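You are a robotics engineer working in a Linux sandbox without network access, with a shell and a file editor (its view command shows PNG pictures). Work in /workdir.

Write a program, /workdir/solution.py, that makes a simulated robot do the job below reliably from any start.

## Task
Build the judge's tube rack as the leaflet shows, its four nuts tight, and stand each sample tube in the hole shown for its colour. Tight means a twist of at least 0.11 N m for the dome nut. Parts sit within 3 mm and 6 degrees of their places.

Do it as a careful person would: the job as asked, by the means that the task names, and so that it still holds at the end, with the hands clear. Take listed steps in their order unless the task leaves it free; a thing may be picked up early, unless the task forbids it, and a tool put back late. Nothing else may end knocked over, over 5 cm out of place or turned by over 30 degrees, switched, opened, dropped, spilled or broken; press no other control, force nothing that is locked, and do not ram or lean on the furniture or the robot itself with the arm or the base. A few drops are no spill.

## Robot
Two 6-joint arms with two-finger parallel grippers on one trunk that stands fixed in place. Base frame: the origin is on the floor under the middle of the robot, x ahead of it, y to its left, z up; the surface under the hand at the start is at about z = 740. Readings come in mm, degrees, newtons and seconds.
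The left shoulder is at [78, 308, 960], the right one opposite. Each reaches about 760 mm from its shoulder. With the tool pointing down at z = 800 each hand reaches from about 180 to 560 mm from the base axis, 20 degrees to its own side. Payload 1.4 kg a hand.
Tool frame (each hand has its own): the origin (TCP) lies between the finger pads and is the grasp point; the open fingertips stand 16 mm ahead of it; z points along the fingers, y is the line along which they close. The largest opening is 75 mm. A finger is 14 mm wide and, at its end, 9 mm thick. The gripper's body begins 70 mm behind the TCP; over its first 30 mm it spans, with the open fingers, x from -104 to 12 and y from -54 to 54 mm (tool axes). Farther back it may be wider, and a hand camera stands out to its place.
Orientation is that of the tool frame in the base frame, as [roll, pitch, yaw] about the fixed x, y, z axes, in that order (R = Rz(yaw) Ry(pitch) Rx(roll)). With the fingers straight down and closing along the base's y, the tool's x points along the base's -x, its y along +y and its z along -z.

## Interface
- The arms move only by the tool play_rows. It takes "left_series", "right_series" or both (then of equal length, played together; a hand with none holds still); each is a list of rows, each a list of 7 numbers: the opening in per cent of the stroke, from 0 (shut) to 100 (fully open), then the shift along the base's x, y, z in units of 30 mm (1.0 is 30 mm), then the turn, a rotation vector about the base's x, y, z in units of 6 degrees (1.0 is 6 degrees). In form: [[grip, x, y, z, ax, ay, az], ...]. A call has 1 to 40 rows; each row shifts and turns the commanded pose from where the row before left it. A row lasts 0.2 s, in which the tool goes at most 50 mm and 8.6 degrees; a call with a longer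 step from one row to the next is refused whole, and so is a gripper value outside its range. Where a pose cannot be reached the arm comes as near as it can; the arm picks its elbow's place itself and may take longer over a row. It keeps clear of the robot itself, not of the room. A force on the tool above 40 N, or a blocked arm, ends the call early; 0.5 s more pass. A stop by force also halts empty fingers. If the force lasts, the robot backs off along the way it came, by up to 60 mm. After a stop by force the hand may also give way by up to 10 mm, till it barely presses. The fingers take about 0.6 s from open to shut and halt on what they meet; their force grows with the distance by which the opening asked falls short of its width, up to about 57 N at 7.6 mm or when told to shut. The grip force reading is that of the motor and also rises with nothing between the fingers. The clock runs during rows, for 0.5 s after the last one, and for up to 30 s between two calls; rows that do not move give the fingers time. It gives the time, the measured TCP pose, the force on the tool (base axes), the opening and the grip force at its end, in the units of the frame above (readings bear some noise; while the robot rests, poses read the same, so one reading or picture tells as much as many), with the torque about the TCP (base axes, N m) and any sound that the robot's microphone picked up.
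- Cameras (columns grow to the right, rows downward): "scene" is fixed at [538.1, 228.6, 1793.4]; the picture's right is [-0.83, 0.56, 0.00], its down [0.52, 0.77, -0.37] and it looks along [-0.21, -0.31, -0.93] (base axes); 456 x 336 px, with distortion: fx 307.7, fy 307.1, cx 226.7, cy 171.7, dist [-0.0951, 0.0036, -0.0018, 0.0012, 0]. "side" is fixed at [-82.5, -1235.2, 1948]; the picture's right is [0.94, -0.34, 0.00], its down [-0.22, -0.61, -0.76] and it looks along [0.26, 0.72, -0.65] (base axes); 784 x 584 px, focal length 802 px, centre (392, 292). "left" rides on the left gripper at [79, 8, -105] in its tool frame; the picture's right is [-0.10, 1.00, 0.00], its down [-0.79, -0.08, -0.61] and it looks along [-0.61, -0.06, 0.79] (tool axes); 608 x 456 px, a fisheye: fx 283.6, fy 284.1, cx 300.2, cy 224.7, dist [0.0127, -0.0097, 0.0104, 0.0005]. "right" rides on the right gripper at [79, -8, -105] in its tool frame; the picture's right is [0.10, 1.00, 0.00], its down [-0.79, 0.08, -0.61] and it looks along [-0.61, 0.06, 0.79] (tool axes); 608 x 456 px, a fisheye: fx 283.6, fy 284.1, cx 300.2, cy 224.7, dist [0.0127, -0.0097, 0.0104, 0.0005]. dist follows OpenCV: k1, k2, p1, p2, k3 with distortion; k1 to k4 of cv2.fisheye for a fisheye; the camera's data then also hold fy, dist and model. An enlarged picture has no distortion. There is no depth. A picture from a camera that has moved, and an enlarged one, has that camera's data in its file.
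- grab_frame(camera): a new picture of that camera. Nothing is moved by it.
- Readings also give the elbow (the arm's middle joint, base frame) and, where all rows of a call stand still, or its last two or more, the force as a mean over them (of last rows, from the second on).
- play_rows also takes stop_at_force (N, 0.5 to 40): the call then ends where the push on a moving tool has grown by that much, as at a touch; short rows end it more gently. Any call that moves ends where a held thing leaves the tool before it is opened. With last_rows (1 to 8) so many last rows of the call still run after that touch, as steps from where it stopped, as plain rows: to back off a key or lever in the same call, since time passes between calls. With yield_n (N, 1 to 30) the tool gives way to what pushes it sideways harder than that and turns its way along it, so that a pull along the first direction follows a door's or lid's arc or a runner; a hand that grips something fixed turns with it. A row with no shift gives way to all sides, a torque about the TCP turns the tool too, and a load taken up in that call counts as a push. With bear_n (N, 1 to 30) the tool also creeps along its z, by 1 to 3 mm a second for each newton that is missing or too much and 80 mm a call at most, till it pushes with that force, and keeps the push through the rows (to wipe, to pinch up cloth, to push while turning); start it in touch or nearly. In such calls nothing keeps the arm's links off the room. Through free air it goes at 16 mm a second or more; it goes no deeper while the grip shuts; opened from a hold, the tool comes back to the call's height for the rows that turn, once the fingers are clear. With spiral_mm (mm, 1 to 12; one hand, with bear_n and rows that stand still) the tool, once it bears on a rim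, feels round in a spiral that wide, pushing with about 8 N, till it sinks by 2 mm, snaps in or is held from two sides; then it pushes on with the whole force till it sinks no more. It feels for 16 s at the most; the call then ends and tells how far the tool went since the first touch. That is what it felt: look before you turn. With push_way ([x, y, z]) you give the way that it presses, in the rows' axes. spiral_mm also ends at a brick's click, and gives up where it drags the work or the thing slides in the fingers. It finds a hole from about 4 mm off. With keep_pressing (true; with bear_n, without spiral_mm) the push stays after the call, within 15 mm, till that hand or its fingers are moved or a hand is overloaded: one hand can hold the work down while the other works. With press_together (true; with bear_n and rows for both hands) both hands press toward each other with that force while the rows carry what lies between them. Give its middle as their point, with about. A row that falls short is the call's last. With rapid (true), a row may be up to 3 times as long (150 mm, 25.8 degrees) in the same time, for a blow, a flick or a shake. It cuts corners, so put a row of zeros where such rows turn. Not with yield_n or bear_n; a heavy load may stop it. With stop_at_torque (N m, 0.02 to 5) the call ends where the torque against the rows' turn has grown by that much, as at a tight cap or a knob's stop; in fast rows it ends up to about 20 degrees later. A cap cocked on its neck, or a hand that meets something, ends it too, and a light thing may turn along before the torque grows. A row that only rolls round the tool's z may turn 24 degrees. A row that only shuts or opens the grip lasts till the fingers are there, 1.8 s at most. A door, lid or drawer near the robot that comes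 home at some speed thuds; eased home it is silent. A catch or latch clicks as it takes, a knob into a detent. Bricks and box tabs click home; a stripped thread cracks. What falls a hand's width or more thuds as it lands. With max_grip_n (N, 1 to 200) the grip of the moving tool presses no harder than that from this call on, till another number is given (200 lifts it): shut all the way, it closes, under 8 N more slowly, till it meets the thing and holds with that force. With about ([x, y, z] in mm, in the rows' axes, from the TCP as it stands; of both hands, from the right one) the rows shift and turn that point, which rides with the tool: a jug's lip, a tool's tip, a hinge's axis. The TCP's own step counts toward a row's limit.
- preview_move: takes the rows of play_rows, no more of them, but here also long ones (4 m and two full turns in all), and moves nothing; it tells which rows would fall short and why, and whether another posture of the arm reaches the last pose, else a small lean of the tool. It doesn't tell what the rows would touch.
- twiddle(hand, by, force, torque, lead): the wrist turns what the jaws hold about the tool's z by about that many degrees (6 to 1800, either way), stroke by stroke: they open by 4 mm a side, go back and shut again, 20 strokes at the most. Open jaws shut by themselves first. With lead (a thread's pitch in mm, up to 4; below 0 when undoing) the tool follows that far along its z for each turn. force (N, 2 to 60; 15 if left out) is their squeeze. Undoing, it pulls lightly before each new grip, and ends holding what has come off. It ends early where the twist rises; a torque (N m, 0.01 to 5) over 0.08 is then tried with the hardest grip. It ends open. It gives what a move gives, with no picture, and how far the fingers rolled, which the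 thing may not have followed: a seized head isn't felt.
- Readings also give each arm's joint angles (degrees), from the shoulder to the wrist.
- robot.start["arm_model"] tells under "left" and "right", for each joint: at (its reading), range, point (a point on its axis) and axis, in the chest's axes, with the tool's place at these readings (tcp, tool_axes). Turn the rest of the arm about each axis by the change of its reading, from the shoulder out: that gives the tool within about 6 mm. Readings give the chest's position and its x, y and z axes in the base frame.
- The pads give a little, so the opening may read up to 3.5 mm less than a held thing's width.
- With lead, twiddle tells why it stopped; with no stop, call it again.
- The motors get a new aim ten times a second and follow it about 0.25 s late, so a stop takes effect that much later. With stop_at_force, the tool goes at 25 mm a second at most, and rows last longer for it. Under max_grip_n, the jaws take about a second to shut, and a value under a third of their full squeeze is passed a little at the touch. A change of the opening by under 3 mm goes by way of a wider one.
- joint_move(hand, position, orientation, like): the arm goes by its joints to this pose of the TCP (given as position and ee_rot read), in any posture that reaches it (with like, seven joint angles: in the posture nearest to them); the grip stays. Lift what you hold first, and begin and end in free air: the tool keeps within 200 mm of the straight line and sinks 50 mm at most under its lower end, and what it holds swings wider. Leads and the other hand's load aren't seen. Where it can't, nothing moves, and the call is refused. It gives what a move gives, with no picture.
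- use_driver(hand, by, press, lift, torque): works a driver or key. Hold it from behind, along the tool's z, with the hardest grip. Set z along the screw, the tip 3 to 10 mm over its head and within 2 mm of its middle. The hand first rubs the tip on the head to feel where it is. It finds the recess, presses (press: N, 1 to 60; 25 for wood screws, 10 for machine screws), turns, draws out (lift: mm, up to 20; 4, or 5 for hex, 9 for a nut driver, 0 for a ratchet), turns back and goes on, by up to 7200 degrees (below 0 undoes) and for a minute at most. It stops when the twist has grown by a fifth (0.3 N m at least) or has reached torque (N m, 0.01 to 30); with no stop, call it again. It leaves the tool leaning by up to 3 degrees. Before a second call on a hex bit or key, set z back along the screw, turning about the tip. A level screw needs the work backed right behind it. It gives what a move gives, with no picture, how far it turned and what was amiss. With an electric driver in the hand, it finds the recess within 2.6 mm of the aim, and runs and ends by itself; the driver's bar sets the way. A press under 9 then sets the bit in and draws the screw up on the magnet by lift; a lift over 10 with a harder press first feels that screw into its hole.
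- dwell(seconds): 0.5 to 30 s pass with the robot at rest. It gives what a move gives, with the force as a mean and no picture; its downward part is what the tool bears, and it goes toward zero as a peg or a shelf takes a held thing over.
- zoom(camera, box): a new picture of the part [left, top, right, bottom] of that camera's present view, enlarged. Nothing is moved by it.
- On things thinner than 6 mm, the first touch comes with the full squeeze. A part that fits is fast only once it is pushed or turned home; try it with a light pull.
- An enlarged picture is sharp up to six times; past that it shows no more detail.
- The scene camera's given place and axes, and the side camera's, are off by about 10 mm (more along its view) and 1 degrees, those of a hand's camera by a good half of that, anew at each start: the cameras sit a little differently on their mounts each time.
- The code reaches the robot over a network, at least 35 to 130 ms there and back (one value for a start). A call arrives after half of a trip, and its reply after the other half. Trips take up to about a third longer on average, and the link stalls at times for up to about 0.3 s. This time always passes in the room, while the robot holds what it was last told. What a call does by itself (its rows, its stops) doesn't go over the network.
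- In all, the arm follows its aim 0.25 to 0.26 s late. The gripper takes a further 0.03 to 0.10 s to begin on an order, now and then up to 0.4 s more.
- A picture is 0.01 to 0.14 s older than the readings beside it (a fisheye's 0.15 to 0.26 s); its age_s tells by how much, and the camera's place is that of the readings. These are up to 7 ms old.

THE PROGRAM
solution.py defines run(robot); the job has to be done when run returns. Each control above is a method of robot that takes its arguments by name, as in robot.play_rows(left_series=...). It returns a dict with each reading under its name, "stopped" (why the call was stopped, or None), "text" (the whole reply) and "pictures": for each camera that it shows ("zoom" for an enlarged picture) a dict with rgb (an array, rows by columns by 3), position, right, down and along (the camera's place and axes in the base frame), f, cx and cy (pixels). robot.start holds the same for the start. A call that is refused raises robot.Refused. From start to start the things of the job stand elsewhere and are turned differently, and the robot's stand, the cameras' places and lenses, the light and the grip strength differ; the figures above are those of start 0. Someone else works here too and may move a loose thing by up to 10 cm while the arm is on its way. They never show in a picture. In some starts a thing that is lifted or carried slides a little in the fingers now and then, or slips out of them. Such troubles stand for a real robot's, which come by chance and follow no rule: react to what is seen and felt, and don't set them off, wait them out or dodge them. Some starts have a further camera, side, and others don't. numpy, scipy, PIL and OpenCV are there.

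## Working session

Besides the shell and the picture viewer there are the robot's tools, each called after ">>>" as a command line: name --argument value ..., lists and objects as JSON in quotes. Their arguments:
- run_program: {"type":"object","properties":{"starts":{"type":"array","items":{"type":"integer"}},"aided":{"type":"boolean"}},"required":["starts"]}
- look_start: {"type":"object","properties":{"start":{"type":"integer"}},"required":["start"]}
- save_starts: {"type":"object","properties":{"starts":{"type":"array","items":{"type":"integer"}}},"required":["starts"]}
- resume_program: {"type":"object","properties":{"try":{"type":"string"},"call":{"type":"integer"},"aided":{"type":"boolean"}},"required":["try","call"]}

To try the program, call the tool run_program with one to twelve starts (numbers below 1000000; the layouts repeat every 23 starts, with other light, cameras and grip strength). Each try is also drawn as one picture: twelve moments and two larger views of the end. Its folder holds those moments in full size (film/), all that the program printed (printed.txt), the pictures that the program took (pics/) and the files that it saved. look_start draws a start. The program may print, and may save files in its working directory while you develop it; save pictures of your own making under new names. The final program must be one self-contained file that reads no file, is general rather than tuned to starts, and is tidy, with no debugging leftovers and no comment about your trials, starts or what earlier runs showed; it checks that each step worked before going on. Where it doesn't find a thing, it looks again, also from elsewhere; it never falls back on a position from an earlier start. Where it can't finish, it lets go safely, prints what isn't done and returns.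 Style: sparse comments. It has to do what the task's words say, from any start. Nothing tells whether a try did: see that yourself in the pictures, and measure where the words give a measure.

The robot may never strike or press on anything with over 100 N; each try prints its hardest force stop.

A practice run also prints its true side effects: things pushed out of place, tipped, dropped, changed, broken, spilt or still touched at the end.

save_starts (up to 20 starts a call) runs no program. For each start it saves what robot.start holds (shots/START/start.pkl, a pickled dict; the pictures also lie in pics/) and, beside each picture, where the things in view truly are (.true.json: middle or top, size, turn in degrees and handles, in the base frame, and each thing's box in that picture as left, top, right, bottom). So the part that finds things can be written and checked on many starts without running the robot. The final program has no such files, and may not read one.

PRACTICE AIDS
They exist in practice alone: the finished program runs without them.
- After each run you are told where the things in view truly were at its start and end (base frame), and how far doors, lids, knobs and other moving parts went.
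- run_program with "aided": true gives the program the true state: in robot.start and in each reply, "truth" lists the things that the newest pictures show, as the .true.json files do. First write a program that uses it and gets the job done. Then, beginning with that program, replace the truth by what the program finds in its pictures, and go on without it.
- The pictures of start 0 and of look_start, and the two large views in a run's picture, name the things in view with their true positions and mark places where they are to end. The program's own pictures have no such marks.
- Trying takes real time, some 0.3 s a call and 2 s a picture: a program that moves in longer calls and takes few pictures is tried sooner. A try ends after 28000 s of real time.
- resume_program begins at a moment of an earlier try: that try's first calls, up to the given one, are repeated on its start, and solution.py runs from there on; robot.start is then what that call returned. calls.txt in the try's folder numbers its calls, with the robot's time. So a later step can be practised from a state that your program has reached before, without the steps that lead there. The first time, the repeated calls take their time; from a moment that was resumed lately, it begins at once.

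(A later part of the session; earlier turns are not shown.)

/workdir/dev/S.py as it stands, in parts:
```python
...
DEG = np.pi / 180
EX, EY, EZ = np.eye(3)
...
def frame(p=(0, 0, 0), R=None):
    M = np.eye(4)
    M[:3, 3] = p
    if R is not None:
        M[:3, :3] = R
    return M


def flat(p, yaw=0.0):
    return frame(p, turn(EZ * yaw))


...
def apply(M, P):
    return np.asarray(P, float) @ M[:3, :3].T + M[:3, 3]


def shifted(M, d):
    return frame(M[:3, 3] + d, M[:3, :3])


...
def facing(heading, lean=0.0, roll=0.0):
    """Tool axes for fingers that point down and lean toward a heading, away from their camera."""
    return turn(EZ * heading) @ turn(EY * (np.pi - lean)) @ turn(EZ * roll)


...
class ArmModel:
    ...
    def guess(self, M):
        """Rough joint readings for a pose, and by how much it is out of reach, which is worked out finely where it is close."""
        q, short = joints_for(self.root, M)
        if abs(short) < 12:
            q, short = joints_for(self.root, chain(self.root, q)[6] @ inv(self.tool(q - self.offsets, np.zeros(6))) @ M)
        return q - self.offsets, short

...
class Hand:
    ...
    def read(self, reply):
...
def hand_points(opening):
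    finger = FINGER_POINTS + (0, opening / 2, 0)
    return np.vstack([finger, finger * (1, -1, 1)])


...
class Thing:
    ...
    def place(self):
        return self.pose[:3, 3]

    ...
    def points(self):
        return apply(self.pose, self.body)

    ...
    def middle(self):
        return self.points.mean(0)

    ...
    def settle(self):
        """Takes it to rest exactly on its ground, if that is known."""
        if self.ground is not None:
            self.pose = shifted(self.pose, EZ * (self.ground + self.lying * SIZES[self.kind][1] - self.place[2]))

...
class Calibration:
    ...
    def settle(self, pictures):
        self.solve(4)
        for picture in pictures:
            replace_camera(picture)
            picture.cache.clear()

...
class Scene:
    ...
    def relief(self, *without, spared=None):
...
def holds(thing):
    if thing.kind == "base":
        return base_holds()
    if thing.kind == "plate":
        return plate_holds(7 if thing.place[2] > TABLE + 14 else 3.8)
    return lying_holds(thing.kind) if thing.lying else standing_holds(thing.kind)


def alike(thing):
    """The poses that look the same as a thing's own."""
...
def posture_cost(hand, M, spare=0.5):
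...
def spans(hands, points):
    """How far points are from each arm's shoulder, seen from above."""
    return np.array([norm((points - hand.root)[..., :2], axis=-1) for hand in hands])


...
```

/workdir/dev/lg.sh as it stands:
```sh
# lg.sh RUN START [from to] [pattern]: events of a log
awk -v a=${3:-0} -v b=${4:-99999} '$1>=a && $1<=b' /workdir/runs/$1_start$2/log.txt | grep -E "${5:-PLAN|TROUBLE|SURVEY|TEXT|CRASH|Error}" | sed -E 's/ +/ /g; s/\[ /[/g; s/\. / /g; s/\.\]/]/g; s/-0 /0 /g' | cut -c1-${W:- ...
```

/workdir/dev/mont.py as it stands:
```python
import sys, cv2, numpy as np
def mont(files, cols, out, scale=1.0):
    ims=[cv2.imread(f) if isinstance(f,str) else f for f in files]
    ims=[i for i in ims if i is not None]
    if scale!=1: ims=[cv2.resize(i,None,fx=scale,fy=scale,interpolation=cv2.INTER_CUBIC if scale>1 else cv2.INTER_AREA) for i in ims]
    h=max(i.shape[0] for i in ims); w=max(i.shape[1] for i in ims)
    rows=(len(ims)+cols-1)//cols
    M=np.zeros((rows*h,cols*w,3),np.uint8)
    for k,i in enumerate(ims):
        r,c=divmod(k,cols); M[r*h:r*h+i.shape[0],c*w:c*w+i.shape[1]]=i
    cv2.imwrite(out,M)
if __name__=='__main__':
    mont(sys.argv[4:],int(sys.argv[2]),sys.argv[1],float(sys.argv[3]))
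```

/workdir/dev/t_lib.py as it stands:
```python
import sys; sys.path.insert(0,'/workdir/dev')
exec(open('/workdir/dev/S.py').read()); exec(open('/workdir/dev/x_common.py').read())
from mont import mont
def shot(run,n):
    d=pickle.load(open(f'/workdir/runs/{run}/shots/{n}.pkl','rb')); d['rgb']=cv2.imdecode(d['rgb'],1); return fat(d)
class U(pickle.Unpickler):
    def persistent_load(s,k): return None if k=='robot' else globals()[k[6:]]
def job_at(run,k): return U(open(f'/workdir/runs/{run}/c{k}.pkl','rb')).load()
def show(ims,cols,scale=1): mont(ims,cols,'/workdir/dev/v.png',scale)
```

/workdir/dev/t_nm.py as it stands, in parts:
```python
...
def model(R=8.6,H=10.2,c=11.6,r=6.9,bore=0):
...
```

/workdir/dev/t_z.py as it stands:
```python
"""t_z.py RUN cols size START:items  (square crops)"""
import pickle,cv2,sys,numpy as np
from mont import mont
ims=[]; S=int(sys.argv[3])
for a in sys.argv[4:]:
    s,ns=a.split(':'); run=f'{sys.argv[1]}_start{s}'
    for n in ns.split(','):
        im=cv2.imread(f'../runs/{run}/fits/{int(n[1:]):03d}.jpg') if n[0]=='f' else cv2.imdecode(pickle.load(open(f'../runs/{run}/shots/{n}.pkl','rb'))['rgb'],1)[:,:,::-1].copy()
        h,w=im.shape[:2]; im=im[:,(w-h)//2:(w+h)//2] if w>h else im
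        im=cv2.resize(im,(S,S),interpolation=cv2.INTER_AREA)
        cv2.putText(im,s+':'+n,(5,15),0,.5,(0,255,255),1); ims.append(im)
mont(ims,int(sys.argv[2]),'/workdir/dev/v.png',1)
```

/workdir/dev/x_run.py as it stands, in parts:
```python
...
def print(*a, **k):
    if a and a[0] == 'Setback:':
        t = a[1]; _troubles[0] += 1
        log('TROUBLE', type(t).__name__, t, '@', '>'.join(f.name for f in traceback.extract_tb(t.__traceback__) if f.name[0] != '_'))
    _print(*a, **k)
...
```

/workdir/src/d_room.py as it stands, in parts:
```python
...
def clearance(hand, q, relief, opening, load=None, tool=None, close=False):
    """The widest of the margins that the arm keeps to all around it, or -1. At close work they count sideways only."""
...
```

```bash
cd /workdir/dev; cat > t_tmp.py <<'E'
from t_lib import *
import re
log=open('/workdir/runs/041_start123/log.txt').read()
print(re.findall(r'(\d+) STEP (\d+)',log)[:20])
job=job_at('041_start123',10); sc=job.scene
for t in sc.loose+[sc.rack]: t.settle()
t=[t for t in sc.loose if t.kind=='short'][0]
print(t.pose.round(1),t.ground,t.examined,t.tries, apply(inv(sc.board.pose),t.place).round(1))
print([(o.kind,o.place.round()) for o in sc.loose if norm(o.place-t.place)<80])
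rel=sc.relief(t)
for hold in holds(t):
    for hand in job.hands[:1]:
        r=[]
        for pose in alike(t)[::3]:
            c,q=posture_cost(hand,pose@hold.tool)
            r.append('-' if c==np.inf else '%d/%d'%tuple(clearance(hand,q,rel,hold.width+g,tool=pose@hold.tool,close=True) for g in hold.gaps))
        print(r)
E
python3 t_tmp.py; python3 t_z.py 041 2 500 123:f7,33; sed -n 1,140p ../src/d_room.py
```

```text
[('0', '1'), ('93', '2'), ('133', '3'), ('151', '4'), ('151', '5'), ('196', '6'), ('208', '7'), ('246', '8'), ('300', '9'), ('311', '10'), ('321', '11'), ('332', '12'), ('343', '13'), ('354', '14'), ('366', '15'), ('377', '16'), ('388', '17'), ('402', '18'), ('418', '19'), ('428', '20')]
[[  1.   -0.    0.  466.9]
 [  0.    1.    0.  373.8]
 [ -0.   -0.    1.  740. ]
 [  0.    0.    0.    1. ]] 740.0 True 1 [73.4 15.2 -8. ]
[('short', array([467., 374., 740.]))]
['-1/-1', '-1/-1', '-1/-1', '-1/-1', '-1/-1', '-', '-', '-', '-', '-1/-1', '-1/-1', '-1/-1']
['-1/-1', '-1/-1', '-1/-1', '-1/-1', '-1/-1', '-', '-', '-', '-', '-1/-1', '-1/-1', '-1/-1']
['-1/-1', '-1/-1', '-1/-1', '-1/-1', '-', '-', '-', '-', '-', '-1/-1', '-1/-1', '-1/-1']
['-1/-1', '-1/-1', '-1/-1', '-1/-1', '-', '-', '-', '-', '-', '-1/-1', '-1/-1', '-1/-1']
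['-1/-1', '-1/-1', '-1/-1', '-1/-1', '-', '-', '-', '-', '-', '-', '-1/-1', '-1/-1']
['-1/-1', '-1/-1', '-1/-1', '-1/-1', '-', '-', '-', '-', '-', '-', '-1/-1', '-1/-1']
['-1/-1', '-1/-1', '-1/-1', '-1/-1', '-1/-1', '-', '-', '-', '-', '-1/-1', '-1/-1', '-1/-1']
['-', '-', '-1/-1', '-1/-1', '-1/-1', '-', '-', '-', '-1/-1', '-1/-1', '-1/-1', '-']


# ---------------------------------------------------------------- room to move

def box_points(low, high, spacing):
    points = grid(*[np.linspace(a, b, int((b - a) / spacing) + 2) for a, b in zip(low, high)])
    return points[np.any((points == low) | (points == high), 1)]


def finger_points():
    rows = []
    for z in np.r_[16:0:-2, 0:-20:-4, -20:-70:-5]:
        back = np.interp(z, (-56, -15, 0, 16), (-104, -58, -44, -6.5))
        front = np.interp(z, (-70, -36, 16), (12, 8.5, 7))
        thick = np.interp(z, (-62, 16), (29, 6))
        rows.append(box_points((back, 0, z), (front, thick, z), 3.5 if z > -20 else 7))
    return np.unique(np.vstack(rows), axis=0)


FINGER_POINTS = finger_points()
CAMERA_POINTS = apply(frame((90.5, 8, -127), turn(-EY * 37.75 * DEG)),
                      np.vstack([box_points((-11, -9, -11), (11, 9, 11), 5), box_points((-4, -7, 11), (10, 7, 22), 5)]))
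BODY_POINTS = np.vstack([box_points((-104, -54, -100), (12, 54, -70), 9), box_points((-80, -38, -170), (-8, 38, -100), 14),
                         box_points((-10, -8, -140), (80, 14, -120), 8), CAMERA_POINTS])
WRIST_POINTS = box_points((-100, -36, -30), (40, 36, 110), 18)
FOREARM_POINTS = box_points((-95, -42, 0), (-20, 42, 280), 22)


def hand_points(opening):
    finger = FINGER_POINTS + (0, opening / 2, 0)
    return np.vstack([finger, finger * (1, -1, 1)])


def arm_points(hand, q, opening, load=None, tool=None):
    """Points on the fingers, and on the rest of hand and forearm with what the hand holds."""
    frames = hand.model.frames(q, np.zeros((4, 6)))
    tool = frames[6] if tool is None else tool
    rest = [apply(tool, BODY_POINTS * (1, hand.side, 1)), apply(frames[3], WRIST_POINTS), apply(frames[2], FOREARM_POINTS)]
    if load is not None:
        rest.append(apply(tool, load))
    return apply(tool, hand_points(opening)), np.vstack(rest)


class Relief:
    """How high things stand over each spot of the table."""
    CELL, CORNER, SHAPE = 2.0, np.array([-120.0, -800.0]), (800, 600)

    def __init__(self):
        self.z = np.full(self.SHAPE, TABLE, np.float32)
        self.widened = {}
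        self.block(grid((-100, 158), (-440, 440)), 900)

    def cells(self, points):
        return (np.asarray(points)[..., :2] - self.CORNER) / self.CELL

    def block(self, points, top):
        cover = np.zeros(self.SHAPE, np.uint8)
        cv2.fillConvexPoly(cover, cv2.convexHull(np.int32(np.round(self.cells(points) * 16))), 1, shift=4)
        np.maximum(self.z, np.float32(top), out=self.z, where=cover > 0)

    def post(self, centre, radius, top):
        self.block(circle_edge(np.r_[centre[:2], 0], radius, 16), top)

    def height(self, points, margin=0):
        if margin not in self.widened:
            n = 2 * round(margin / self.CELL) + 1
            self.widened[margin] = cv2.dilate(self.z, cv2.getStructuringElement(cv2.MORPH_ELLIPSE, (n, n)))
        i = np.clip(np.round(self.cells(points)), 0, np.array(self.SHAPE[::-1]) - 1).astype(int)
        return self.widened[margin][i[..., 1], i[..., 0]]

    def room(self, points):
        """How far points are from all that stands on the table."""
        if "room" not in self.widened:
            self.widened["room"] = cv2.distanceTransform(np.uint8(self.z <= TABLE), cv2.DIST_L2, 5) * self.CELL
        return self.height(points, "room")

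    def headroom(self, points, margin):
        return np.min(points[:, 2] - self.height(points, margin))


MARGINS = (14, 6, 2, 0)


def clearance(hand, q, relief, opening, load=None, tool=None, close=False):
    """The widest of the margins that the arm keeps to all around it, or -1. At close work they count sideways only."""
    fingers, rest = arm_points(hand, q, opening, load, tool)
    if q[2] > 130 * DEG:
        local = apply(inv(chain(hand.root, q)[1]), rest[:len(BODY_POINTS)])
        if np.hypot(local[:, 0], local[:, 1]).min() < 58:
            return -1
    for margin in MARGINS:
        above = 0.8 * margin * (margin > 6 and not close)
        if relief.headroom(fingers, margin) > above and relief.headroom(rest, margin + 4 * (margin < 6)) > 3 - 2 * close + above:
            return margin
    return -1


def ways(hand, goal, relief, opening, load=None):
    """Yields lists of waypoints that lead clear to the goal's joint angles, the simplest first."""
    start, known = hand.q, {}
    ends = [(hand.as_read(q)[:3, 3], min(2, clearance(hand, q, relief, opening, load))) for q in (start, goal)]

    def free(a, b):
        key = (a.tobytes(), b.tobytes())
        if key not in known:
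            count = int(abs(b - a) @ (500, 500, 400, 250, 200, 120) / 22) + 2
            known[key] = all(roomy(a + (b - a) * t) for t in sorted(np.linspace(0, 1, count), key=lambda t: abs(t - 0.5)))
        return known[key]

    def roomy(q):
        tip = hand.as_read(q)[:3, 3]
        needed = min([MARGINS[0]] + [margin for place, margin in ends if norm(tip - place) < 45])
        return joint_room(q) > 0 and clearance(hand, q, relief, opening, load) >= needed

    def lifted(q, angle):
        return q - np.array([0, 1, -0.3, 0, 0, 0]) * angle * DEG

    lifts = sorted(itertools.product((0, 6, 12, 20, 32), repeat=2), key=lambda pair: sum(pair) + max(pair))
    tucked = np.array([0, -5, 105, 60, 0, 0]) * DEG
    for detour in (0, 1, 2):
        for first, last in lifts:
            a, b = lifted(start, first), lifted(goal, last)
            middle = [[], [(a + b) / 4 + np.r_[(a + b)[0] / 4, tucked[1:] / 2]],
                      [np.r_[a[0], tucked[1:]], np.r_[b[0], tucked[1:]]]][detour]
            path = [start, a] + middle + [b, goal]
            if all(free(p, q) for p, q in zip(path, path[1:])):
                yield path[1:]


def travel(hand, M, relief, load=None, pace=45.0):
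    """Takes the hand through free air to a true pose. Returns why the arm stopped, if it did."""
    for path in itertools.islice(ways(hand, hand.joints(M), relief, max(hand.grip, hand.opening), load), 6):
        poses = hand.route(path, pace)
        if hand.can_play(poses):
            stopped = hand.play(poses, 2)
            if load is None and apart(hand.aim, hand.reading)[0] > 6:
                hand.aim = hand.reading
            return stopped
    raise Trouble("there is no clear way")
```

View /workdir/dev/v.png

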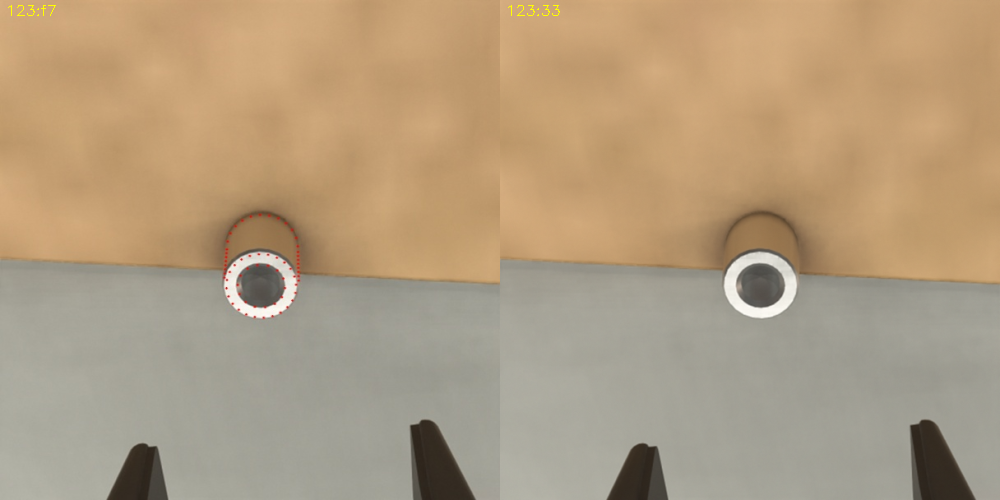

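```bash
cd /workdir; W=200 bash dev/lg.sh 041 127 2500 2720 "PLAN|TROUBLE|examine_part|CHECK|view" ; W=400 bash dev/lg.sh 041 127 0 100 SURVEY;  W=200 bash dev/lg.sh 041 128 560 830 "PLAN|TROUBLE|examine_part|CHECK|drag"; grep -n "def facing" -A8 src/a_geom.py; grep -n "def settle" -A14 src/e_calib.py
```

```text
 2550 CHECKPOINT c74 time 2549.6 cpu 389
 2550 TROUBLE Lost no nut is to be had @ work>advance>add>search_for
 2552 CHECKPOINT c75 time 2551.9 cpu 389
 2643 CHECKPOINT c76 time 2642.8 cpu 416
 2643 CHECKPOINT c77 time 2642.8 cpu 416
 2672 l inspect.view [513 560.1 834.8] lag [0.8 -1.6 1.5] F [-3 -2 -0] M -0.01 0.04 -0.03 yaw -140 op 50.0 
 2672 fit157 examine_part.search_part pic298 0.39 [0.6 0.7 0.8 0 0 -8.2] 19 18 27 27 26 39 39 21 33 28 26 26 29 26
 2672 CHECKPOINT c78 time 2671.7 cpu 421
 2684 l inspect.view [401.8 -209.8 850.3] lag [0.9 -0.9 0.9] F [-2 4 1] M 0.02 0.01 0.02 yaw 140 op 50.0 
 2684 fit158 examine_part.search_part pic299 0.36 [0.9 -1.4 0 0 0 1.6] 31 31 24 26 23 34 30 28 36 34 32 30 33 30
 2684 CHECKPOINT c79 time 2683.8 cpu 425
 2695 l inspect.view [499.3 558.2 832 ] lag [1.1 0.3 -0.5] F [1 1 1] M 0.04 -0.02 0.0 yaw -140 op 50.0 
 2695 fit159 examine_part.search_part pic300 0.32 [0.2 -0.2 0.3 0 0 -1.1] 16 19 22 24 17 32 27 27 26 24 26 24 27 26
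 2695 CHECKPOINT c80 time 2695.0 cpu 429
 2704 l inspect.view [501.5 180.6 831.2] lag [1 0.1 0.3] F [-3 0 1] M 0.01 -0.02 -0.02 yaw -140 op 50.0 
 2704 fit160 examine_part.search_part pic301 0.46 [0.1 0.2 0.2 0 0 1.6] 34 23 19 20 21 27 25 40 44 44 46 39 29 27
 2704 CHECKPOINT c81 time 2704.2 cpu 433
 2719 r inspect.view [452.6 -126.2 894.4] lag [-0.7 -0.4 -0.5] F [-4 -1 1] M -0.04 0.0 0.02 yaw 100 op 50.5 
 2719 fit161 examine_part.search_part pic302 0.60 [0.3 -1.6 -0.4 0 0 -0.1] 33 34 45 44 46 42 43 41 47 60 48 40 40 31
 2719 CHECKPOINT c82 time 2718.6 cpu 438
 2719 CHECKPOINT c83 time 2718.6 cpu 438
 2719 TROUBLE Lost no nut is to be had @ work>advance>add>search_for
 95 SURVEY [0] (True, array([495., -105., 751]), -74) ['blue', 'blue', 'green', 'green', 'yellow', 'red'] p100(745,-146) p100(657,-125) t85(476,-324) t74(426,-318) t73(472,-369) t70(466,-415) t68(416,-410) t60(421,-363) s92(659,155) l91(690,-2) s88(731,161) s85(405,12) s85(746,106) l85(449,44) l85(425,105) n84(450,261) n80(732,-6) n79(568,147) l79(609,61) n78(670,214) | s51(666,628) s49(685,637) n
 585 CHECKPOINT c16 time 584.8 cpu 95
 585 PLAN long [611 258 740] left lean 25 cost 0.6 -> rack [-63 19 18] drop 0
 592 fit060 examine_part.search_part pic78 0.85 [1.1 -0.3 0.4 0 0 0 ] 34 85 29 27 29
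 622 CHECKPOINT c17 time 621.9 cpu 99
 636 CHECKPOINT c18 time 635.5 cpu 101
 636 PLAN drag long [751 40 740] left lean 64
 651 l move.drag [749.6 43.4 819 ] lag [-3.4 -1.2 -2.6] F [-7 3 1] M 0.0 0.05 0.01 yaw 70 op 29.6 
 655 fit068 examine_part.search_part pic85 0.83 [-1.3 1.8 1.5 0 0 0.1] 36 83 31 33 30
 658 l drag.fingers [751.9 42.6 817.8] lag [-2.2 -1.3 -1.8] F [3 -2 -0] M 0.01 0.02 0.01 yaw 70 op 0.2 
 662 l drag.line [757.9 44.1 789.3] lag [0.8 -1.6 8.8] F [-6 3 3] M -0.04 -0.04 0.0 yaw 69 op 0.2 
 664 l drag.line [755.9 44.4 790.7] lag [-1 -1.3 1.3] F [0 0 -1] M -0.04 -0.03 0.0 yaw 69 op 0.2 
 667 l drag.line [711.6 61 782.8] lag [-1.9 -0.6 -5.2] F [5 -1 -2] M 0.04 0.03 0.0 yaw 69 op 0.2 
 668 CHECKPOINT c19 time 668.4 cpu 105
 769 CHECKPOINT c20 time 768.6 cpu 136
 806 fit069 examine_part.search_part pic114 0.83 [0.6 -0.1 1.1 0 0 -0.6] 40 46 51 46 45 72 48 69 83 74 68 58 54 43
 806 CHECKPOINT c21 time 805.5 cpu 141
 806 PLAN drag long lying [755 41 746] left lean 64
 820 l move.drag [744.9 47.2 804.9] lag [-2 -0.9 -1.2] F [4 -1 -0] M 0.03 0.01 0.01 yaw -125 op 30.0 
 820 fit070 examine_part.search_part pic115 0.84 [-2.1 -0.7 1.2 0 0 -0.3] 69 69 69 84 68 84 38 42 32
 820 TROUBLE Trouble a long is out of reach @ work>advance>add>move>drag
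85:def facing(heading, lean=0.0, roll=0.0):
86-    """Tool axes for fingers that point down and lean toward a heading, away from their camera."""
87-    return turn(EZ * heading) @ turn(EY * (np.pi - lean)) @ turn(EZ * roll)
88-
89-
90-def best_of(options):
91-    return max(options, key=lambda option: option[0])
92-
93-
40:    def settle(self):
41-        """Takes it to rest exactly on its ground, if that is known."""
42-        if self.ground is not None:
43-            self.pose = shifted(self.pose, EZ * (self.ground + self.lying * SIZES[self.kind][1] - self.place[2]))
44-
45-    def much_like(self, other):
46-        return (self.kind, self.lying) == (other.kind, other.lying) and norm(self.middle - other.middle) < 12
47-
48-    def channel(self, picture):
49-        return picture.in_colour(self.colour) if self.colour else picture
50-
51-
52-def mask_hand(picture, load=None):
53-    """Marks the parts of a picture that the hand covers, with what it holds."""
54-    for s in (1, -1):
--
205:    def settle(self, pictures):
206-        self.solve(4)
207-        for picture in pictures:
208-            replace_camera(picture)
209-            picture.cache.clear()
210-
211-    def refine(self, pictures, marks, reach):
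212-        """Fits anew to all that the pictures show of these landmarks, which are off by up to reach."""
213-        self.marks, self.sightings = list(marks), [s for s in self.sightings if s[1] is None]
214-        for picture in pictures:
215-            for mark in marks:
216-                outline = plate_outline if mark.kind == "plate" else mark.outline
217-                shown = picture.shows(picture.project(apply(mark.pose, seen_from(picture, mark.pose, outline)[:, :3])))
218-                if norm(mark.place - picture.pose[:3, 3]) > 500 or shown.mean() < (0.5 if mark.kind == "board" else 0.8):
219-                    continue
```

```bash
cd /workdir/dev; cat > t_tmp.py <<'E'
from t_lib import *
for k in (21,22):
  job=job_at('041_start128',k); sc=job.scene
  for t in sc.loose+[sc.rack]: t.settle()
  for t in [t for t in sc.loose if t.kind=='long']:
    print(t.pose.round(2),t.middle, spans(job.hands,t.middle), [h.root for h in job.hands])
    hand=job.hands[0]; relief=sc.relief(t)
    heading = np.arctan2(*(t.middle - hand.root)[1::-1]); ahead = flat((*t.middle[:2], 0), heading)
    far, _, top = apply(inv(ahead), t.points).max(0); print(far,top,heading/DEG)
    for beyond in (4,-2,-8,-14,-20):
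        r=[]
        for lean in range(44,81,4):
            for roll in (60,-60,90,-90):
                axes = facing(0, lean * DEG, roll * DEG); points = hand_points(0) @ axes.T
                tip = points[points[:, 2] < points[:, 2].min() + 1].mean(0)
                M = ahead @ frame((far + beyond, 0, top) - tip, axes)
                P=shifted(M,-EZ*4); q,short=hand.model.guess(P)
                r.append('%d/%d:%.0f,%d'%(lean,roll,short,clearance(hand,q,relief,0,tool=P,close=True))) if short<0 else 0
        print(beyond,' '.join(r))
E
python3 t_tmp.py; python3 t_z.py 041 3 456 128:f68,f69,f70
```

```text
[[  0.    -0.48  -0.88 754.73]
 [ -0.    -0.88   0.48  41.32]
 [ -1.    -0.    -0.   746.  ]
 [  0.     0.     0.     1.  ]] [738.05  50.4  745.99] [722.53 763.24] [array([ 60., 300., 960.]), array([  60., -300.,  960.])]
19.67066529933038 751.7063419323144 -20.209217861779813
4 64/90:-4,-1 64/-90:-4,6 68/60:-2,-1 68/-60:-2,-1 68/90:-6,-1 68/-90:-6,-1 72/60:-3,-1 72/-60:-3,-1
-2 60/90:-4,-1 60/-90:-4,14 64/60:-3,-1 64/-60:-3,14 64/90:-10,-1 64/-90:-10,6 68/60:-8,-1 68/-60:-8,-1 68/90:-13,-1 68/-90:-13,-1 72/60:-9,-1 72/-60:-9,-1 72/90:-2,-1 72/-90:-2,-1
-8 56/90:-3,-1 56/-90:-3,14 60/60:-2,0 60/-60:-2,14 60/90:-10,-1 60/-90:-10,14 64/60:-9,-1 64/-60:-9,14 64/90:-17,-1 64/-90:-17,6 68/60:-15,-1 68/-60:-15,-1 68/90:-19,-1 68/-90:-19,-1 72/60:-16,-1 72/-60:-16,-1 72/90:-8,-1 72/-90:-8,-1
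-14 56/90:-9,-1 56/-90:-9,14 60/60:-8,6 60/-60:-8,14 60/90:-17,-1 60/-90:-17,6 64/60:-16,-1 64/-60:-16,14 64/90:-23,-1 64/-90:-23,6 68/60:-21,-1 68/-60:-21,-1 68/90:-24,-1 68/-90:-24,-1 72/60:-21,-1 72/-60:-21,-1 72/90:-15,-1 72/-90:-15,-1
-20 52/90:-6,0 52/-90:-6,14 56/60:-4,14 56/-60:-4,14 56/90:-16,-1 56/-90:-16,14 60/60:-15,6 60/-60:-15,14 60/90:-23,-1 60/-90:-23,6 64/60:-22,-1 64/-60:-22,14 64/90:-29,-1 64/-90:-29,-1 68/60:-27,-1 68/-60:-27,-1 68/90:-30,-1 68/-90:-30,-1 72/60:-27,-1 72/-60:-27,-1 72/90:-21,-1 72/-90:-21,-1
[[  0.    -0.47  -0.88 755.65]
 [ -0.    -0.88   0.47  40.  ]
 [ -1.    -0.    -0.   746.  ]
 [  0.     0.     0.     1.  ]] [738.93  49.02 745.99] [723.83 763.39] [array([ 60., 300., 960.]), array([  60., -300.,  960.])]
19.653666595319578 751.7063406405249 -20.287844918175225
4 64/90:-3,-1 64/-90:-3,6 68/60:-1,-1 68/-60:-1,-1 68/90:-5,-1 68/-90:-5,-1 72/60:-2,-1 72/-60:-2,-1
-2 60/90:-3,-1 60/-90:-3,14 64/60:-2,-1 64/-60:-2,14 64/90:-9,-1 64/-90:-9,6 68/60:-7,-1 68/-60:-7,-1 68/90:-11,-1 68/-90:-11,-1 72/60:-8,-1 72/-60:-8,-1 72/90:-1,-1 72/-90:-1,-1
-8 56/90:-2,-1 56/-90:-2,14 60/60:-0,0 60/-60:-0,14 60/90:-9,-1 60/-90:-9,14 64/60:-8,-1 64/-60:-8,14 64/90:-16,-1 64/-90:-16,6 68/60:-14,-1 68/-60:-14,-1 68/90:-17,-1 68/-90:-17,-1 72/60:-14,-1 72/-60:-14,-1 72/90:-7,-1 72/-90:-7,-1
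-14 56/90:-8,-1 56/-90:-8,14 60/60:-6,6 60/-60:-7,14 60/90:-16,-1 60/-90:-16,6 64/60:-15,-1 64/-60:-15,14 64/90:-21,-1 64/-90:-21,6 68/60:-19,-1 68/-60:-19,-1 68/90:-23,-1 68/-90:-23,-1 72/60:-20,-1 72/-60:-20,-1 72/90:-14,-1 72/-90:-14,-1
-20 52/90:-5,2 52/-90:-5,14 56/60:-2,14 56/-60:-3,14 56/90:-15,-1 56/-90:-15,14 60/60:-14,6 60/-60:-14,14 60/90:-21,-1 60/-90:-21,6 64/60:-21,-1 64/-60:-21,14 64/90:-27,-1 64/-90:-27,-1 68/60:-25,-1 68/-60:-25,-1 68/90:-29,-1 68/-90:-29,-1 72/60:-26,-1 72/-60:-26,-1 72/90:-19,-1 72/-90:-19,-1
```

View /workdir/dev/v.png

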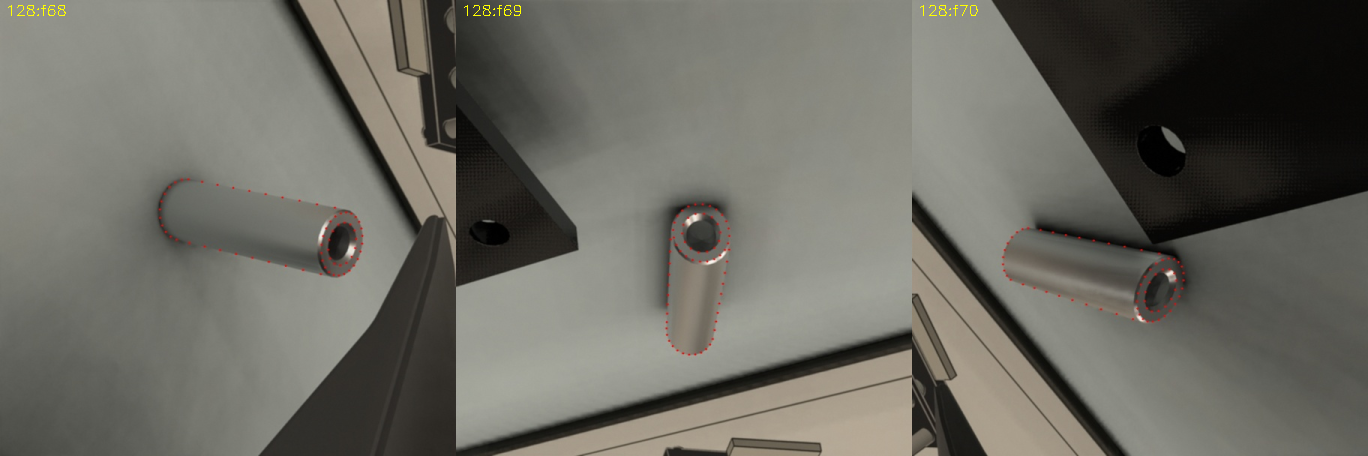

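```bash
cd /workdir; W=170 bash dev/lg.sh 041 120 0 3000 "PLAN (nut|plate)|TROUBLE|PECK (nut|plate)|examine_again pic.* 0\.[0-5]|screw_down.examine_seat|confirm.examine_seat" | cut -c1-110; echo; W=170 bash dev/lg.sh 041 136 0 3000 "PLAN (nut)|TROUBLE|PECK (nut)|screw_down.examine_seat|confirm.examine_seat"| cut -c1-110; grep -H "hover.examine_again" runs/041*/log.txt runs/037*/log.txt | awk '{print substr($1,11,8), $2,$3,$5,$6}' | tr '\n' ';' | fold -w 200
```

```text
 168 fit002 reach_for.examine_again pic29 0.87 [-1.6 -0.6 0.2 0.1 0 -0.2] 
 198 fit005 reach_for.examine_again pic32 0.54 [0.5 -0.7 0.8 -0.1 0.1 0 ] 
 278 fit017 reach_for.examine_again pic42 0.73 [-0.5 -0.5 -1.1 0.1 0.1 0 ] 
 326 fit024 reach_for.examine_again pic48 0.85 [-0.4 0.5 -0.6 0 0 0 ] 
 357 fit027 reach_for.examine_again pic51 0.73 [-0.5 -0.3 -1.3 0.1 0 0 ] 
 384 PLAN plate [570 -196 758] right lean 15 cost 1.4 -> rack [0 0 18] drop 0
 404 fit033 reach_for.examine_again pic56 0.74 [-0.4 -1 0.3 0 0 -0.1] 
 424 fit035 hover.examine_again pic58 0.45 [-1.4 -0.1 3.3 0 0.1 -0.1] 
 430 PECK plate 0.5 aside 1.0
 437 PECK plate 1.4 aside 1.1
 443 PECK plate 0.2 aside 0.6
 451 PECK plate 1.5 aside 1.9
 458 PECK plate 1.2 aside 1.0
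 472 fit038 hover.examine_again pic60 0.41 [0.4 0.8 0.4 0.1 0 0.1] 
 478 PECK plate -3.2 aside 0.1
 485 PECK plate -2.7 aside 0.7
 492 PECK plate -2.9 aside 0.8
 497 PECK plate -3.4 aside 0.8
 504 PECK plate -3.0 aside 0.9
 518 fit041 hover.examine_again pic62 0.52 [0.8 -1 -0.9 0 0.1 0.2] 
 523 PECK plate 0.5 aside 1.2
 530 PECK plate 0.7 aside 0.4
 537 PECK plate 1.4 aside 0.5
 543 PECK plate 1.3 aside 1.5
 551 PECK plate 0.7 aside 0.6
 552 TROUBLE Trouble the plate does not go in @ work>advance>add>move>thread_on>seek
 571 PLAN plate [567 -195 756] right lean 30 cost 1.1 -> rack [0 0 18] drop 0
 580 fit045 reach_for.examine_again pic65 0.80 [0 -1.1 -0.6 0.1 -0.1 -0.1] 
 604 fit047 hover.examine_again pic67 0.53 [1 0.6 0.8 0.1 0 0.1] 
 610 PECK plate 0.5 aside 2.4
 617 PECK plate -5.0 aside 2.5
 623 PECK plate 1.2 aside 3.9
 629 PECK plate 1.4 aside 1.3
 635 PECK plate 1.0 aside 2.1
 650 fit050 hover.examine_again pic69 0.68 [1.1 0.6 -4.6 0.1 0.1 0.1] 
 656 PECK plate -7.1 aside 0.3
 716 fit060 reach_for.examine_again pic77 0.93 [0.3 -0.4 -0.2 0 0.2 -0.1] 
 760 fit066 reach_for.examine_again pic82 0.94 [0.1 0.2 -0.5 0.1 0 0 ] 
 829 fit075 reach_for.examine_again pic90 0.82 [-0.8 0 -0.8 0.1 -0.1 -0.1] 
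 857 PLAN plate [656 -228 758] right lean 35 cost 4.4 -> rack [0 0 60] drop 0
 877 fit081 reach_for.examine_again pic95 0.83 [-0.2 0.4 -0.1 -0.1 -0.1 0 ] 
 893 fit083 hover.examine_again pic97 0.81 [0 -1.2 -0.4 0.1 -0.1 0 ] 
 899 PECK plate -6.6 aside 1.3
 910 PLAN nut [430 -24 740] right lean 0 cost 0.0 -> rack [-63 -19 60] drop 0
 957 PECK nut -1.9 aside 1.2
 964 PECK nut -2.3 aside 1.4
 970 PECK nut 0.2 aside 0.2
 976 PECK nut -2.1 aside 1.1
 995 fit099 screw_down.examine_seat pic109 0.81 [-0.5 -0.5 3.7 -0.1 -1.4 0.8] 
 1182 PLAN nut [599 84 740] left lean 25 cost 1.4 -> rack [-63 19 60] drop 0
 1202 fit102 reach_for.examine_again pic112 0.79 [0.5 -1.8 -0.8 0.1 -0.1 -0.1] 
 1222 PECK nut -0.9 aside 1.8
 1228 PECK nut -1.2 aside 0.6
 1235 PECK nut -3.4 aside 0.4
 1258 fit108 screw_down.examine_seat pic117 0.29 [-0.7 1 1.8 0.7 -0.6 41 ] 
 1258 TROUBLE Trouble a nut is not seen on its rod @ work>advance>screw_down
 1268 fit110 confirm.examine_seat pic119 0.79 [-1.2 1.5 4.7 -1.1 1.3 38 ] 
 1280 fit112 screw_down.examine_seat pic121 0.88 [0.1 0.4 6.7 -0.7 -0.4 41.3] 
 1463 PLAN nut [662 78 740] left lean 46 cost 4.0 -> [355 30 740] drop 0
 1502 PLAN nut [355 27 740] right lean 0 cost 0.4 -> rack [63 -19 60] drop 0
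 1520 fit118 reach_for.examine_again pic127 0.83 [0.1 -0.1 -2.3 0 0 -0.1] 
 1546 PECK nut 1.4 aside 0.6
 1553 PECK nut 0.9 aside 0.4
 1558 PECK nut -1.2 aside 0.4
 1572 fit124 screw_down.examine_seat pic132 0.89 [-0.2 0 6.3 -1.4 -1.8 30.8] 
 1751 PLAN nut lying [403 210 748] left lean 35 cost 7.4 -> [355 45 740] drop 2
 1795 PLAN nut lying [367 47 748] left lean 35 cost 5.5 -> [355 45 740] drop 2
 1806 PLAN nut lying [355 44 748] left lean 70 cost 5.8 -> [355 45 740] drop 2
 1816 PLAN nut lying [367 47 748] left lean 35 cost 5.5 -> [355 45 740] drop 2
 1825 PLAN nut lying [355 44 748] left lean 70 cost 5.8 -> [355 45 740] drop 2
 1835 PLAN nut lying [367 47 748] left lean 35 cost 5.5 -> [355 45 740] drop 2
 1835 TROUBLE Lost a nut cannot be brought to its place @ work>advance>add>move
 1976 PLAN nut lying [358 46 748] left lean 70 cost 8.6 -> [355 30 740] drop 2
 1992 fit135 reach_for.examine_again pic171 0.80 [0 -1 -3.3 0 0.1 0.2] 
 2014 PLAN nut [352 32 740] right lean 0 cost 0.3 -> rack [63 19 60] drop 0
 2052 PECK nut 0.6 aside 0.4
 2059 PECK nut -2.6 aside 0.8
 2074 fit144 screw_down.examine_seat pic179 0.88 [0.9 0.7 6.9 -0.5 -2 10.6] 
 2265 fit147 reach_for.examine_again pic182 0.95 [-0.5 0.7 -0.6 0.1 0 0 ] 
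 2307 fit152 reach_for.examine_again pic187 0.94 [0.4 -1.3 -0.9 0 0 0 ] 
 2347 fit157 reach_for.examine_again pic192 0.95 [0.9 -0.3 0.4 0 -0.1 0 ] 
 2429 fit167 reach_for.examine_again pic202 0.95 [-0.9 0 -0.3 0.1 0.1 0 ] 
 2473 fit172 reach_for.examine_again pic207 0.96 [-1.5 -0.3 -1.3 0 0.1 0 ] 

 678 PLAN nut [389 50 740] right lean 12 cost 0.1 -> rack [-63 19 60] drop 0
 712 PECK nut -0.1 aside 1.2
 719 PECK nut -0.3 aside 0.6
 726 PECK nut -2.6 aside 0.6
 734 PECK nut -1.0 aside 1.1
 739 PECK nut -3.5 aside 0.9
 753 fit074 screw_down.examine_seat pic90 0.90 [-0.6 -0.5 7.1 0.1 1.2 50.5] 
 945 PLAN nut [459 300 748] left lean 12 cost 0.4 -> rack [-63 -19 60] drop 0
 984 PECK nut 1.3 aside 0.3
 991 PECK nut 2.0 aside 1.2
 997 PECK nut -1.0 aside 1.3
 1021 fit083 screw_down.examine_seat pic98 0.90 [-0.6 -0.1 8.1 -1.8 1.2 0.4] 
 1247 PLAN nut [477 152 740] left lean 0 cost 0.3 -> rack [63 19 60] drop 0
 1289 PECK nut -0.3 aside 1.6
 1296 PECK nut 0.1 aside 1.1
 1300 PECK nut -2.4 aside 0.7
 1316 fit095 screw_down.examine_seat pic108 0.86 [0.6 1.6 5.3 -0.9 1.8 19.3] 
 1492 PLAN nut [424 152 740] left lean 0 cost 0.1 -> rack [63 -19 60] drop 0
 1521 PECK nut 0.9 aside 0.7
 1528 PECK nut -1.6 aside 1.6
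 1540 fit104 screw_down.examine_seat pic116 0.31 [0.5 1.5 0.1 -1 1 8.7] 
 1540 TROUBLE Trouble a nut is not seen on its rod @ work>advance>screw_down
 1550 fit106 confirm.examine_seat pic118 0.85 [1.6 0.6 4.4 1.7 -0.9 20.4] 
 1558 fit108 screw_down.examine_seat pic120 0.82 [1.4 0.9 4.9 0.1 0.3 20.3] 
 1787 fit118 confirm.examine_seat pic130 0.95 [-0.2 0.7 1.4 -0.1 0.7 0 ] 
tart117/ 834 fit052 pic153 0.47;tart117/ 1061 fit060 pic188 0.69;tart117/ 1105 fit063 pic190 0.69;tart117/ 1149 fit066 pic192 0.68;tart117/ 1262 fit075 pic200 0.57;tart117/ 1306 fit078 pic202 0.62;tar
t117/ 1354 fit081 pic204 0.64;tart117/ 1441 fit088 pic210 0.67;tart117/ 1485 fit091 pic212 0.65;tart117/ 1529 fit094 pic214 0.67;tart117/ 1752 fit103 pic248 0.70;tart117/ 1794 fit106 pic250 0.71;tart1
17/ 1838 fit109 pic252 0.61;tart117/ 1843 fit111 pic253 0.69;tart117/ 1847 fit113 pic254 0.65;tart117/ 1932 fit119 pic259 0.72;tart117/ 1974 fit122 pic261 0.64;tart117/ 2017 fit125 pic263 0.67;tart117
/ 2111 fit131 pic268 0.58;tart117/ 2156 fit134 pic270 0.63;tart117/ 2200 fit137 pic272 0.66;tart119/ 1411 fit060 pic215 0.78;tart119/ 1657 fit093 pic243 0.77;tart120/ 424 fit035 pic58 0.45;tart120/ 47
2 fit038 pic60 0.41;tart120/ 518 fit041 pic62 0.52;tart120/ 604 fit047 pic67 0.53;tart120/ 650 fit050 pic69 0.68;tart120/ 893 fit083 pic97 0.81;tart125/ 529 fit033 pic84 0.69;tart125/ 739 fit063 pic10
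9 0.79;tart127/ 1327 fit071 pic202 0.83;tart127/ 1600 fit110 pic235 0.82;tart127/ 1605 fit112 pic236 0.77;tart127/ 1650 fit115 pic238 0.79;tart127/ 1694 fit118 pic240 0.79;tart128/ 446 fit036 pic58 0.
74;tart131/ 948 fit060 pic135 0.72;tart132/ 422 fit032 pic55 0.73;tart132/ 736 fit068 pic86 0.45;tart134/ 416 fit031 pic54 0.70;tart136/ 425 fit034 pic57 0.45;tart136/ 662 fit064 pic82 0.47;tart137/ 4
92 fit039 pic62 0.60;tart137/ 718 fit069 pic87 0.77;tart101/ 438 fit034 pic57 0.78;tart101/ 670 fit064 pic82 0.75;tart103/ 628 fit041 pic92 0.65;tart103/ 903 fit074 pic120 0.65;tart105/ 463 fit032 pic
55 0.60;tart107/ 488 fit034 pic57 0.73;tart107/ 733 fit064 pic82 0.79;tart109/ 426 fit033 pic56 0.73;tart109/ 735 fit069 pic87 0.51;tart112/ 403 fit028 pic51 0.47;tart112/ 448 fit031 pic53 0.64;tart11
2/ 700 fit061 pic78 0.83;tart114/ 875 fit056 pic131 0.57;tart114/ 943 fit062 pic136 0.67;tart114/ 1204 fit092 pic161 0.77;tart92/l 404 fit029 pic52 0.32;tart92/l 654 fit059 pic77 0.64;tart94/l 641 fit
034 pic110 0.67;tart94/l 686 fit037 pic112 0.82;tart94/l 974 fit076 pic144 0.76;tart97/l 432 fit038 pic59 0.79;tart97/l 688 fit071 pic87 0.79;tart99/l 576 fit040 pic63 0.24;tart99/l 946 fit079 pic97 0
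.47;
```

```bash
cd /workdir/dev; python3 t_z.py 041 4 380 120:f34,f35,f38,f41,f47,f50 132:f68 136:f33,f34,f64 117:f60 125:f33; cat x_dev.py; grep -n "def fat" -B12 -A14 x_common.py; grep -n "^def locate" -A48 ../src/b_vision.py
```

```text
import sys, types, os, traceback
_mod = sys.modules.setdefault(__name__, types.ModuleType(__name__))
_out = open('log.txt', 'a'); _n = [0]; _now = [0.0]
def log(*a):
    _flush()
    print('%5.0f' % _now[0], *a, file=_out, flush=True)
def _who(k=2):
    f = sys._getframe(k); names = []
    while f and len(names) < 2:
        if not f.f_code.co_name.startswith(('_', '<', 'locate')): names.append(f.f_code.co_name)
        f = f.f_back
    return '.'.join(names[::-1])
_locate = locate; _fits = []
def locate(picture, poses, outline, reach, spread, expected=None):
    score, pose = _locate(picture, poses, outline, reach, spread, expected)
    key = (_who(), getattr(picture, 'number', -1))
    if _fits and _fits[0][0] != key: _flush()
    _fits.append((key, score, pose, poses[0] if expected is None else expected, picture, outline))
    if len(_fits) == 1: _fits.append(None)
    best = max((f for f in _fits if f), key=lambda f: f[1])
    if best[2] is pose: _fits[1] = None; _drawn[0] = draw(picture, [(pose, outline)])
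    return score, pose
_drawn = [None]
def _flush():
    if not _fits: return
    all_ = [f for f in _fits if f]; key, score, pose, ref, picture, outline = max(all_, key=lambda f: f[1]); _fits.clear(); _n[0] += 1
    log(' fit%03d' % _n[0], key[0], 'pic%d' % key[1], '%.2f' % score, (unstep(inv(ref) @ pose) / (1, 1, 1, DEG, DEG, DEG)).round(1), ' '.join('%.0f' % (100 * f[1]) for f in all_[:16]) if len(all_) > 1 else '')
    os.makedirs('fits', exist_ok=True); cv2.imwrite('fits/%03d.jpg' % _n[0], _drawn[0])
_picture = Hand.picture
def _pic(self, data):
    p = _picture(self, data); os.makedirs('shots', exist_ok=True); p.number = len(os.listdir('shots'))
    pickle.dump(slim(p) | dict(rgb=cv2.imencode('.png', p.rgb)[1]), open('shots/%d.pkl' % p.number, 'wb')); return p
Hand.picture = _pic
_read = Hand.read
def _rd(self, reply):
    _read(self, reply); _now[0] = reply['time']
    if hasattr(self, 'aim'):
        log('  ', self.name[0], _who(3), self.tool[:3, 3].round(1), 'lag', (self.reading[:3, 3] - getattr(self, '_goal', self.aim)[:3, 3]).round(1), 'F', self.force.round(0), 'M', *reply[self.name + '_moment'], 'yaw %.0f' % (yaw_of(self.tool) / DEG), 'op', self.opening, (reply['stopped'] or '')[:70])
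Hand.read = _rd
_rows = Hand.rows
def _rw(self, poses):
    self._goal = poses[-1]; return _rows(self, poses)
Hand.rows = _rw
class _P(pickle.Pickler):
    def persistent_id(self, o):
        if o is _robot[0]: return 'robot'
        if isinstance(o, type) and o.__module__ == __name__: return 'class ' + o.__name__
class _U(pickle.Unpickler):
    def persistent_load(self, k): return _robot[0] if k == 'robot' else globals()[k[6:]]
_robot = [None]
def checkpoint(job, name):
    job.calibration.sightings = []
    for h in job.hands:
        h.reply = {k: v for k, v in h.reply.items() if k != 'pictures'}
        if h.lens is not None: h.lens.rgb = None; h.lens.cache = {}
    _P(open(f'{name}.pkl', 'wb')).dump(job); log('CHECKPOINT', name, 'time', _now[0], 'cpu %.0f' % time.process_time())
def restore(robot, path):
    _robot[0] = robot; return _U(open(path, 'rb')).load()
def from_survey(robot, cls, n):
    _robot[0] = robot; job = cls(robot); hands, _ = load_state(f'/workdir/runs/019_start{n}/state.pkl', robot)
    for h, g in zip(job.hands, hands): h.__dict__.update({k: v for k, v in g.__dict__.items() if k in ('slack', 'grip', 'reading', 'q', 'aim', 'opening')}); h.parked = True
    pics = [fat(d, job.hands) for d in pickle.load(open(f'/workdir/runs/019_start{n}/log.pkl', 'rb'))]
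    for h in job.hands: h.lens = copy.copy(next(p for p in pics if p.hand is h))
    job.surveys = 1; job.take_in(pics); return job
START = int(os.getcwd().split('start')[-1].split('_')[0]) if 'start' in os.getcwd() else 0
6-        for o in (v['things'] if isinstance(v, dict) else v):
7-            if name in o['name']: out[tuple(o['centre'])] = o
8-    return list(out.values())
9-def save_state(name, hands, **more):
10-    pickle.dump(dict(hands=[{k: v for k, v in h.__dict__.items() if k not in ('robot', 'model')} | {'scaled': h.model.scaled} for h in hands], **more), open(name, 'wb'))
11-def load_state(name, robot):
12-    d = pickle.load(open(name, 'rb')); hands = [Hand(robot, n) for n in ('left', 'right')]
13-    for h, s in zip(hands, d['hands']):
14-        s = dict(s); h.model.set(s.pop('scaled')); h.__dict__.update(s)
15-    return hands, d
16-def slim(p):
17-    return dict(rgb=p.rgb, focal=p.focal, centre=p.centre, lens=p.lens, pose=p.pose, q=p.q, causes=p.causes, hand=p.hand.name, opening=p.opening, tool=p.tool)
18:def fat(d, hands=None):
19-    data = dict(rgb=d['rgb'], f=d['focal'][0], fy=d['focal'][1], cx=d['centre'][0], cy=d['centre'][1], position=d['pose'][:3, 3], right=d['pose'][:3, 0], down=d['pose'][:3, 1], along=d['pose'][:3, 2])
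20-    if d['lens'] is not None: data.update(model='fisheye', dist=d['lens'][:4][::-1])
21-    p = Picture(data); p.q, p.causes, p.opening, p.tool = d['q'], d['causes'], d['opening'], d['tool']
22-    if hands:
23-        p.hand = hands[d['hand'] == 'right']; p.tool = p.hand.model.frames(p.q, p.causes)[6]; p.pose = p.tool @ p.hand.model.mount
24-    return p
25-def draw(p, items, scale=1):
26-    im = cv2.resize(p.rgb[:, :, ::-1], None, fx=scale, fy=scale, interpolation=cv2.INTER_CUBIC)
27-    for pose, outline in items:
28-        rows = seen_from(p, pose, outline)
29-        if not len(rows): continue
30-        uv, _ = lay_over(p, pose, rows)
31-        for u, ok in zip(uv, p.shows(uv)):
32-            cv2.circle(im, np.int32(np.clip((u + .5) * scale - .5, -999, 9999) * 16), 12, (0, 0, 255) if ok else (255, 200, 0), -1, cv2.LINE_AA, 4)
346:def locate(picture, poses, outline, reach, spread, expected=None):
347-    """Fits an outline from the best of some poses that may be off by up to reach. Returns its support and pose."""
348-    blur = max(1.2, round(0.35 * picture.scale(poses[0][:3, 3]), 1), reach * picture.scale(poses[0][:3, 3]) / 30)
349-    pose = slide(picture, poses, outline, reach, blur)[0]
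350-    pose = fit(picture, pose, outline, spread, 2.5 * blur, expected)[0]
351-    score, share = support(picture, pose, outline, 1.0 if picture.lens is not None else 1.5)
352-    return score * min(1, share / 0.25), pose
```

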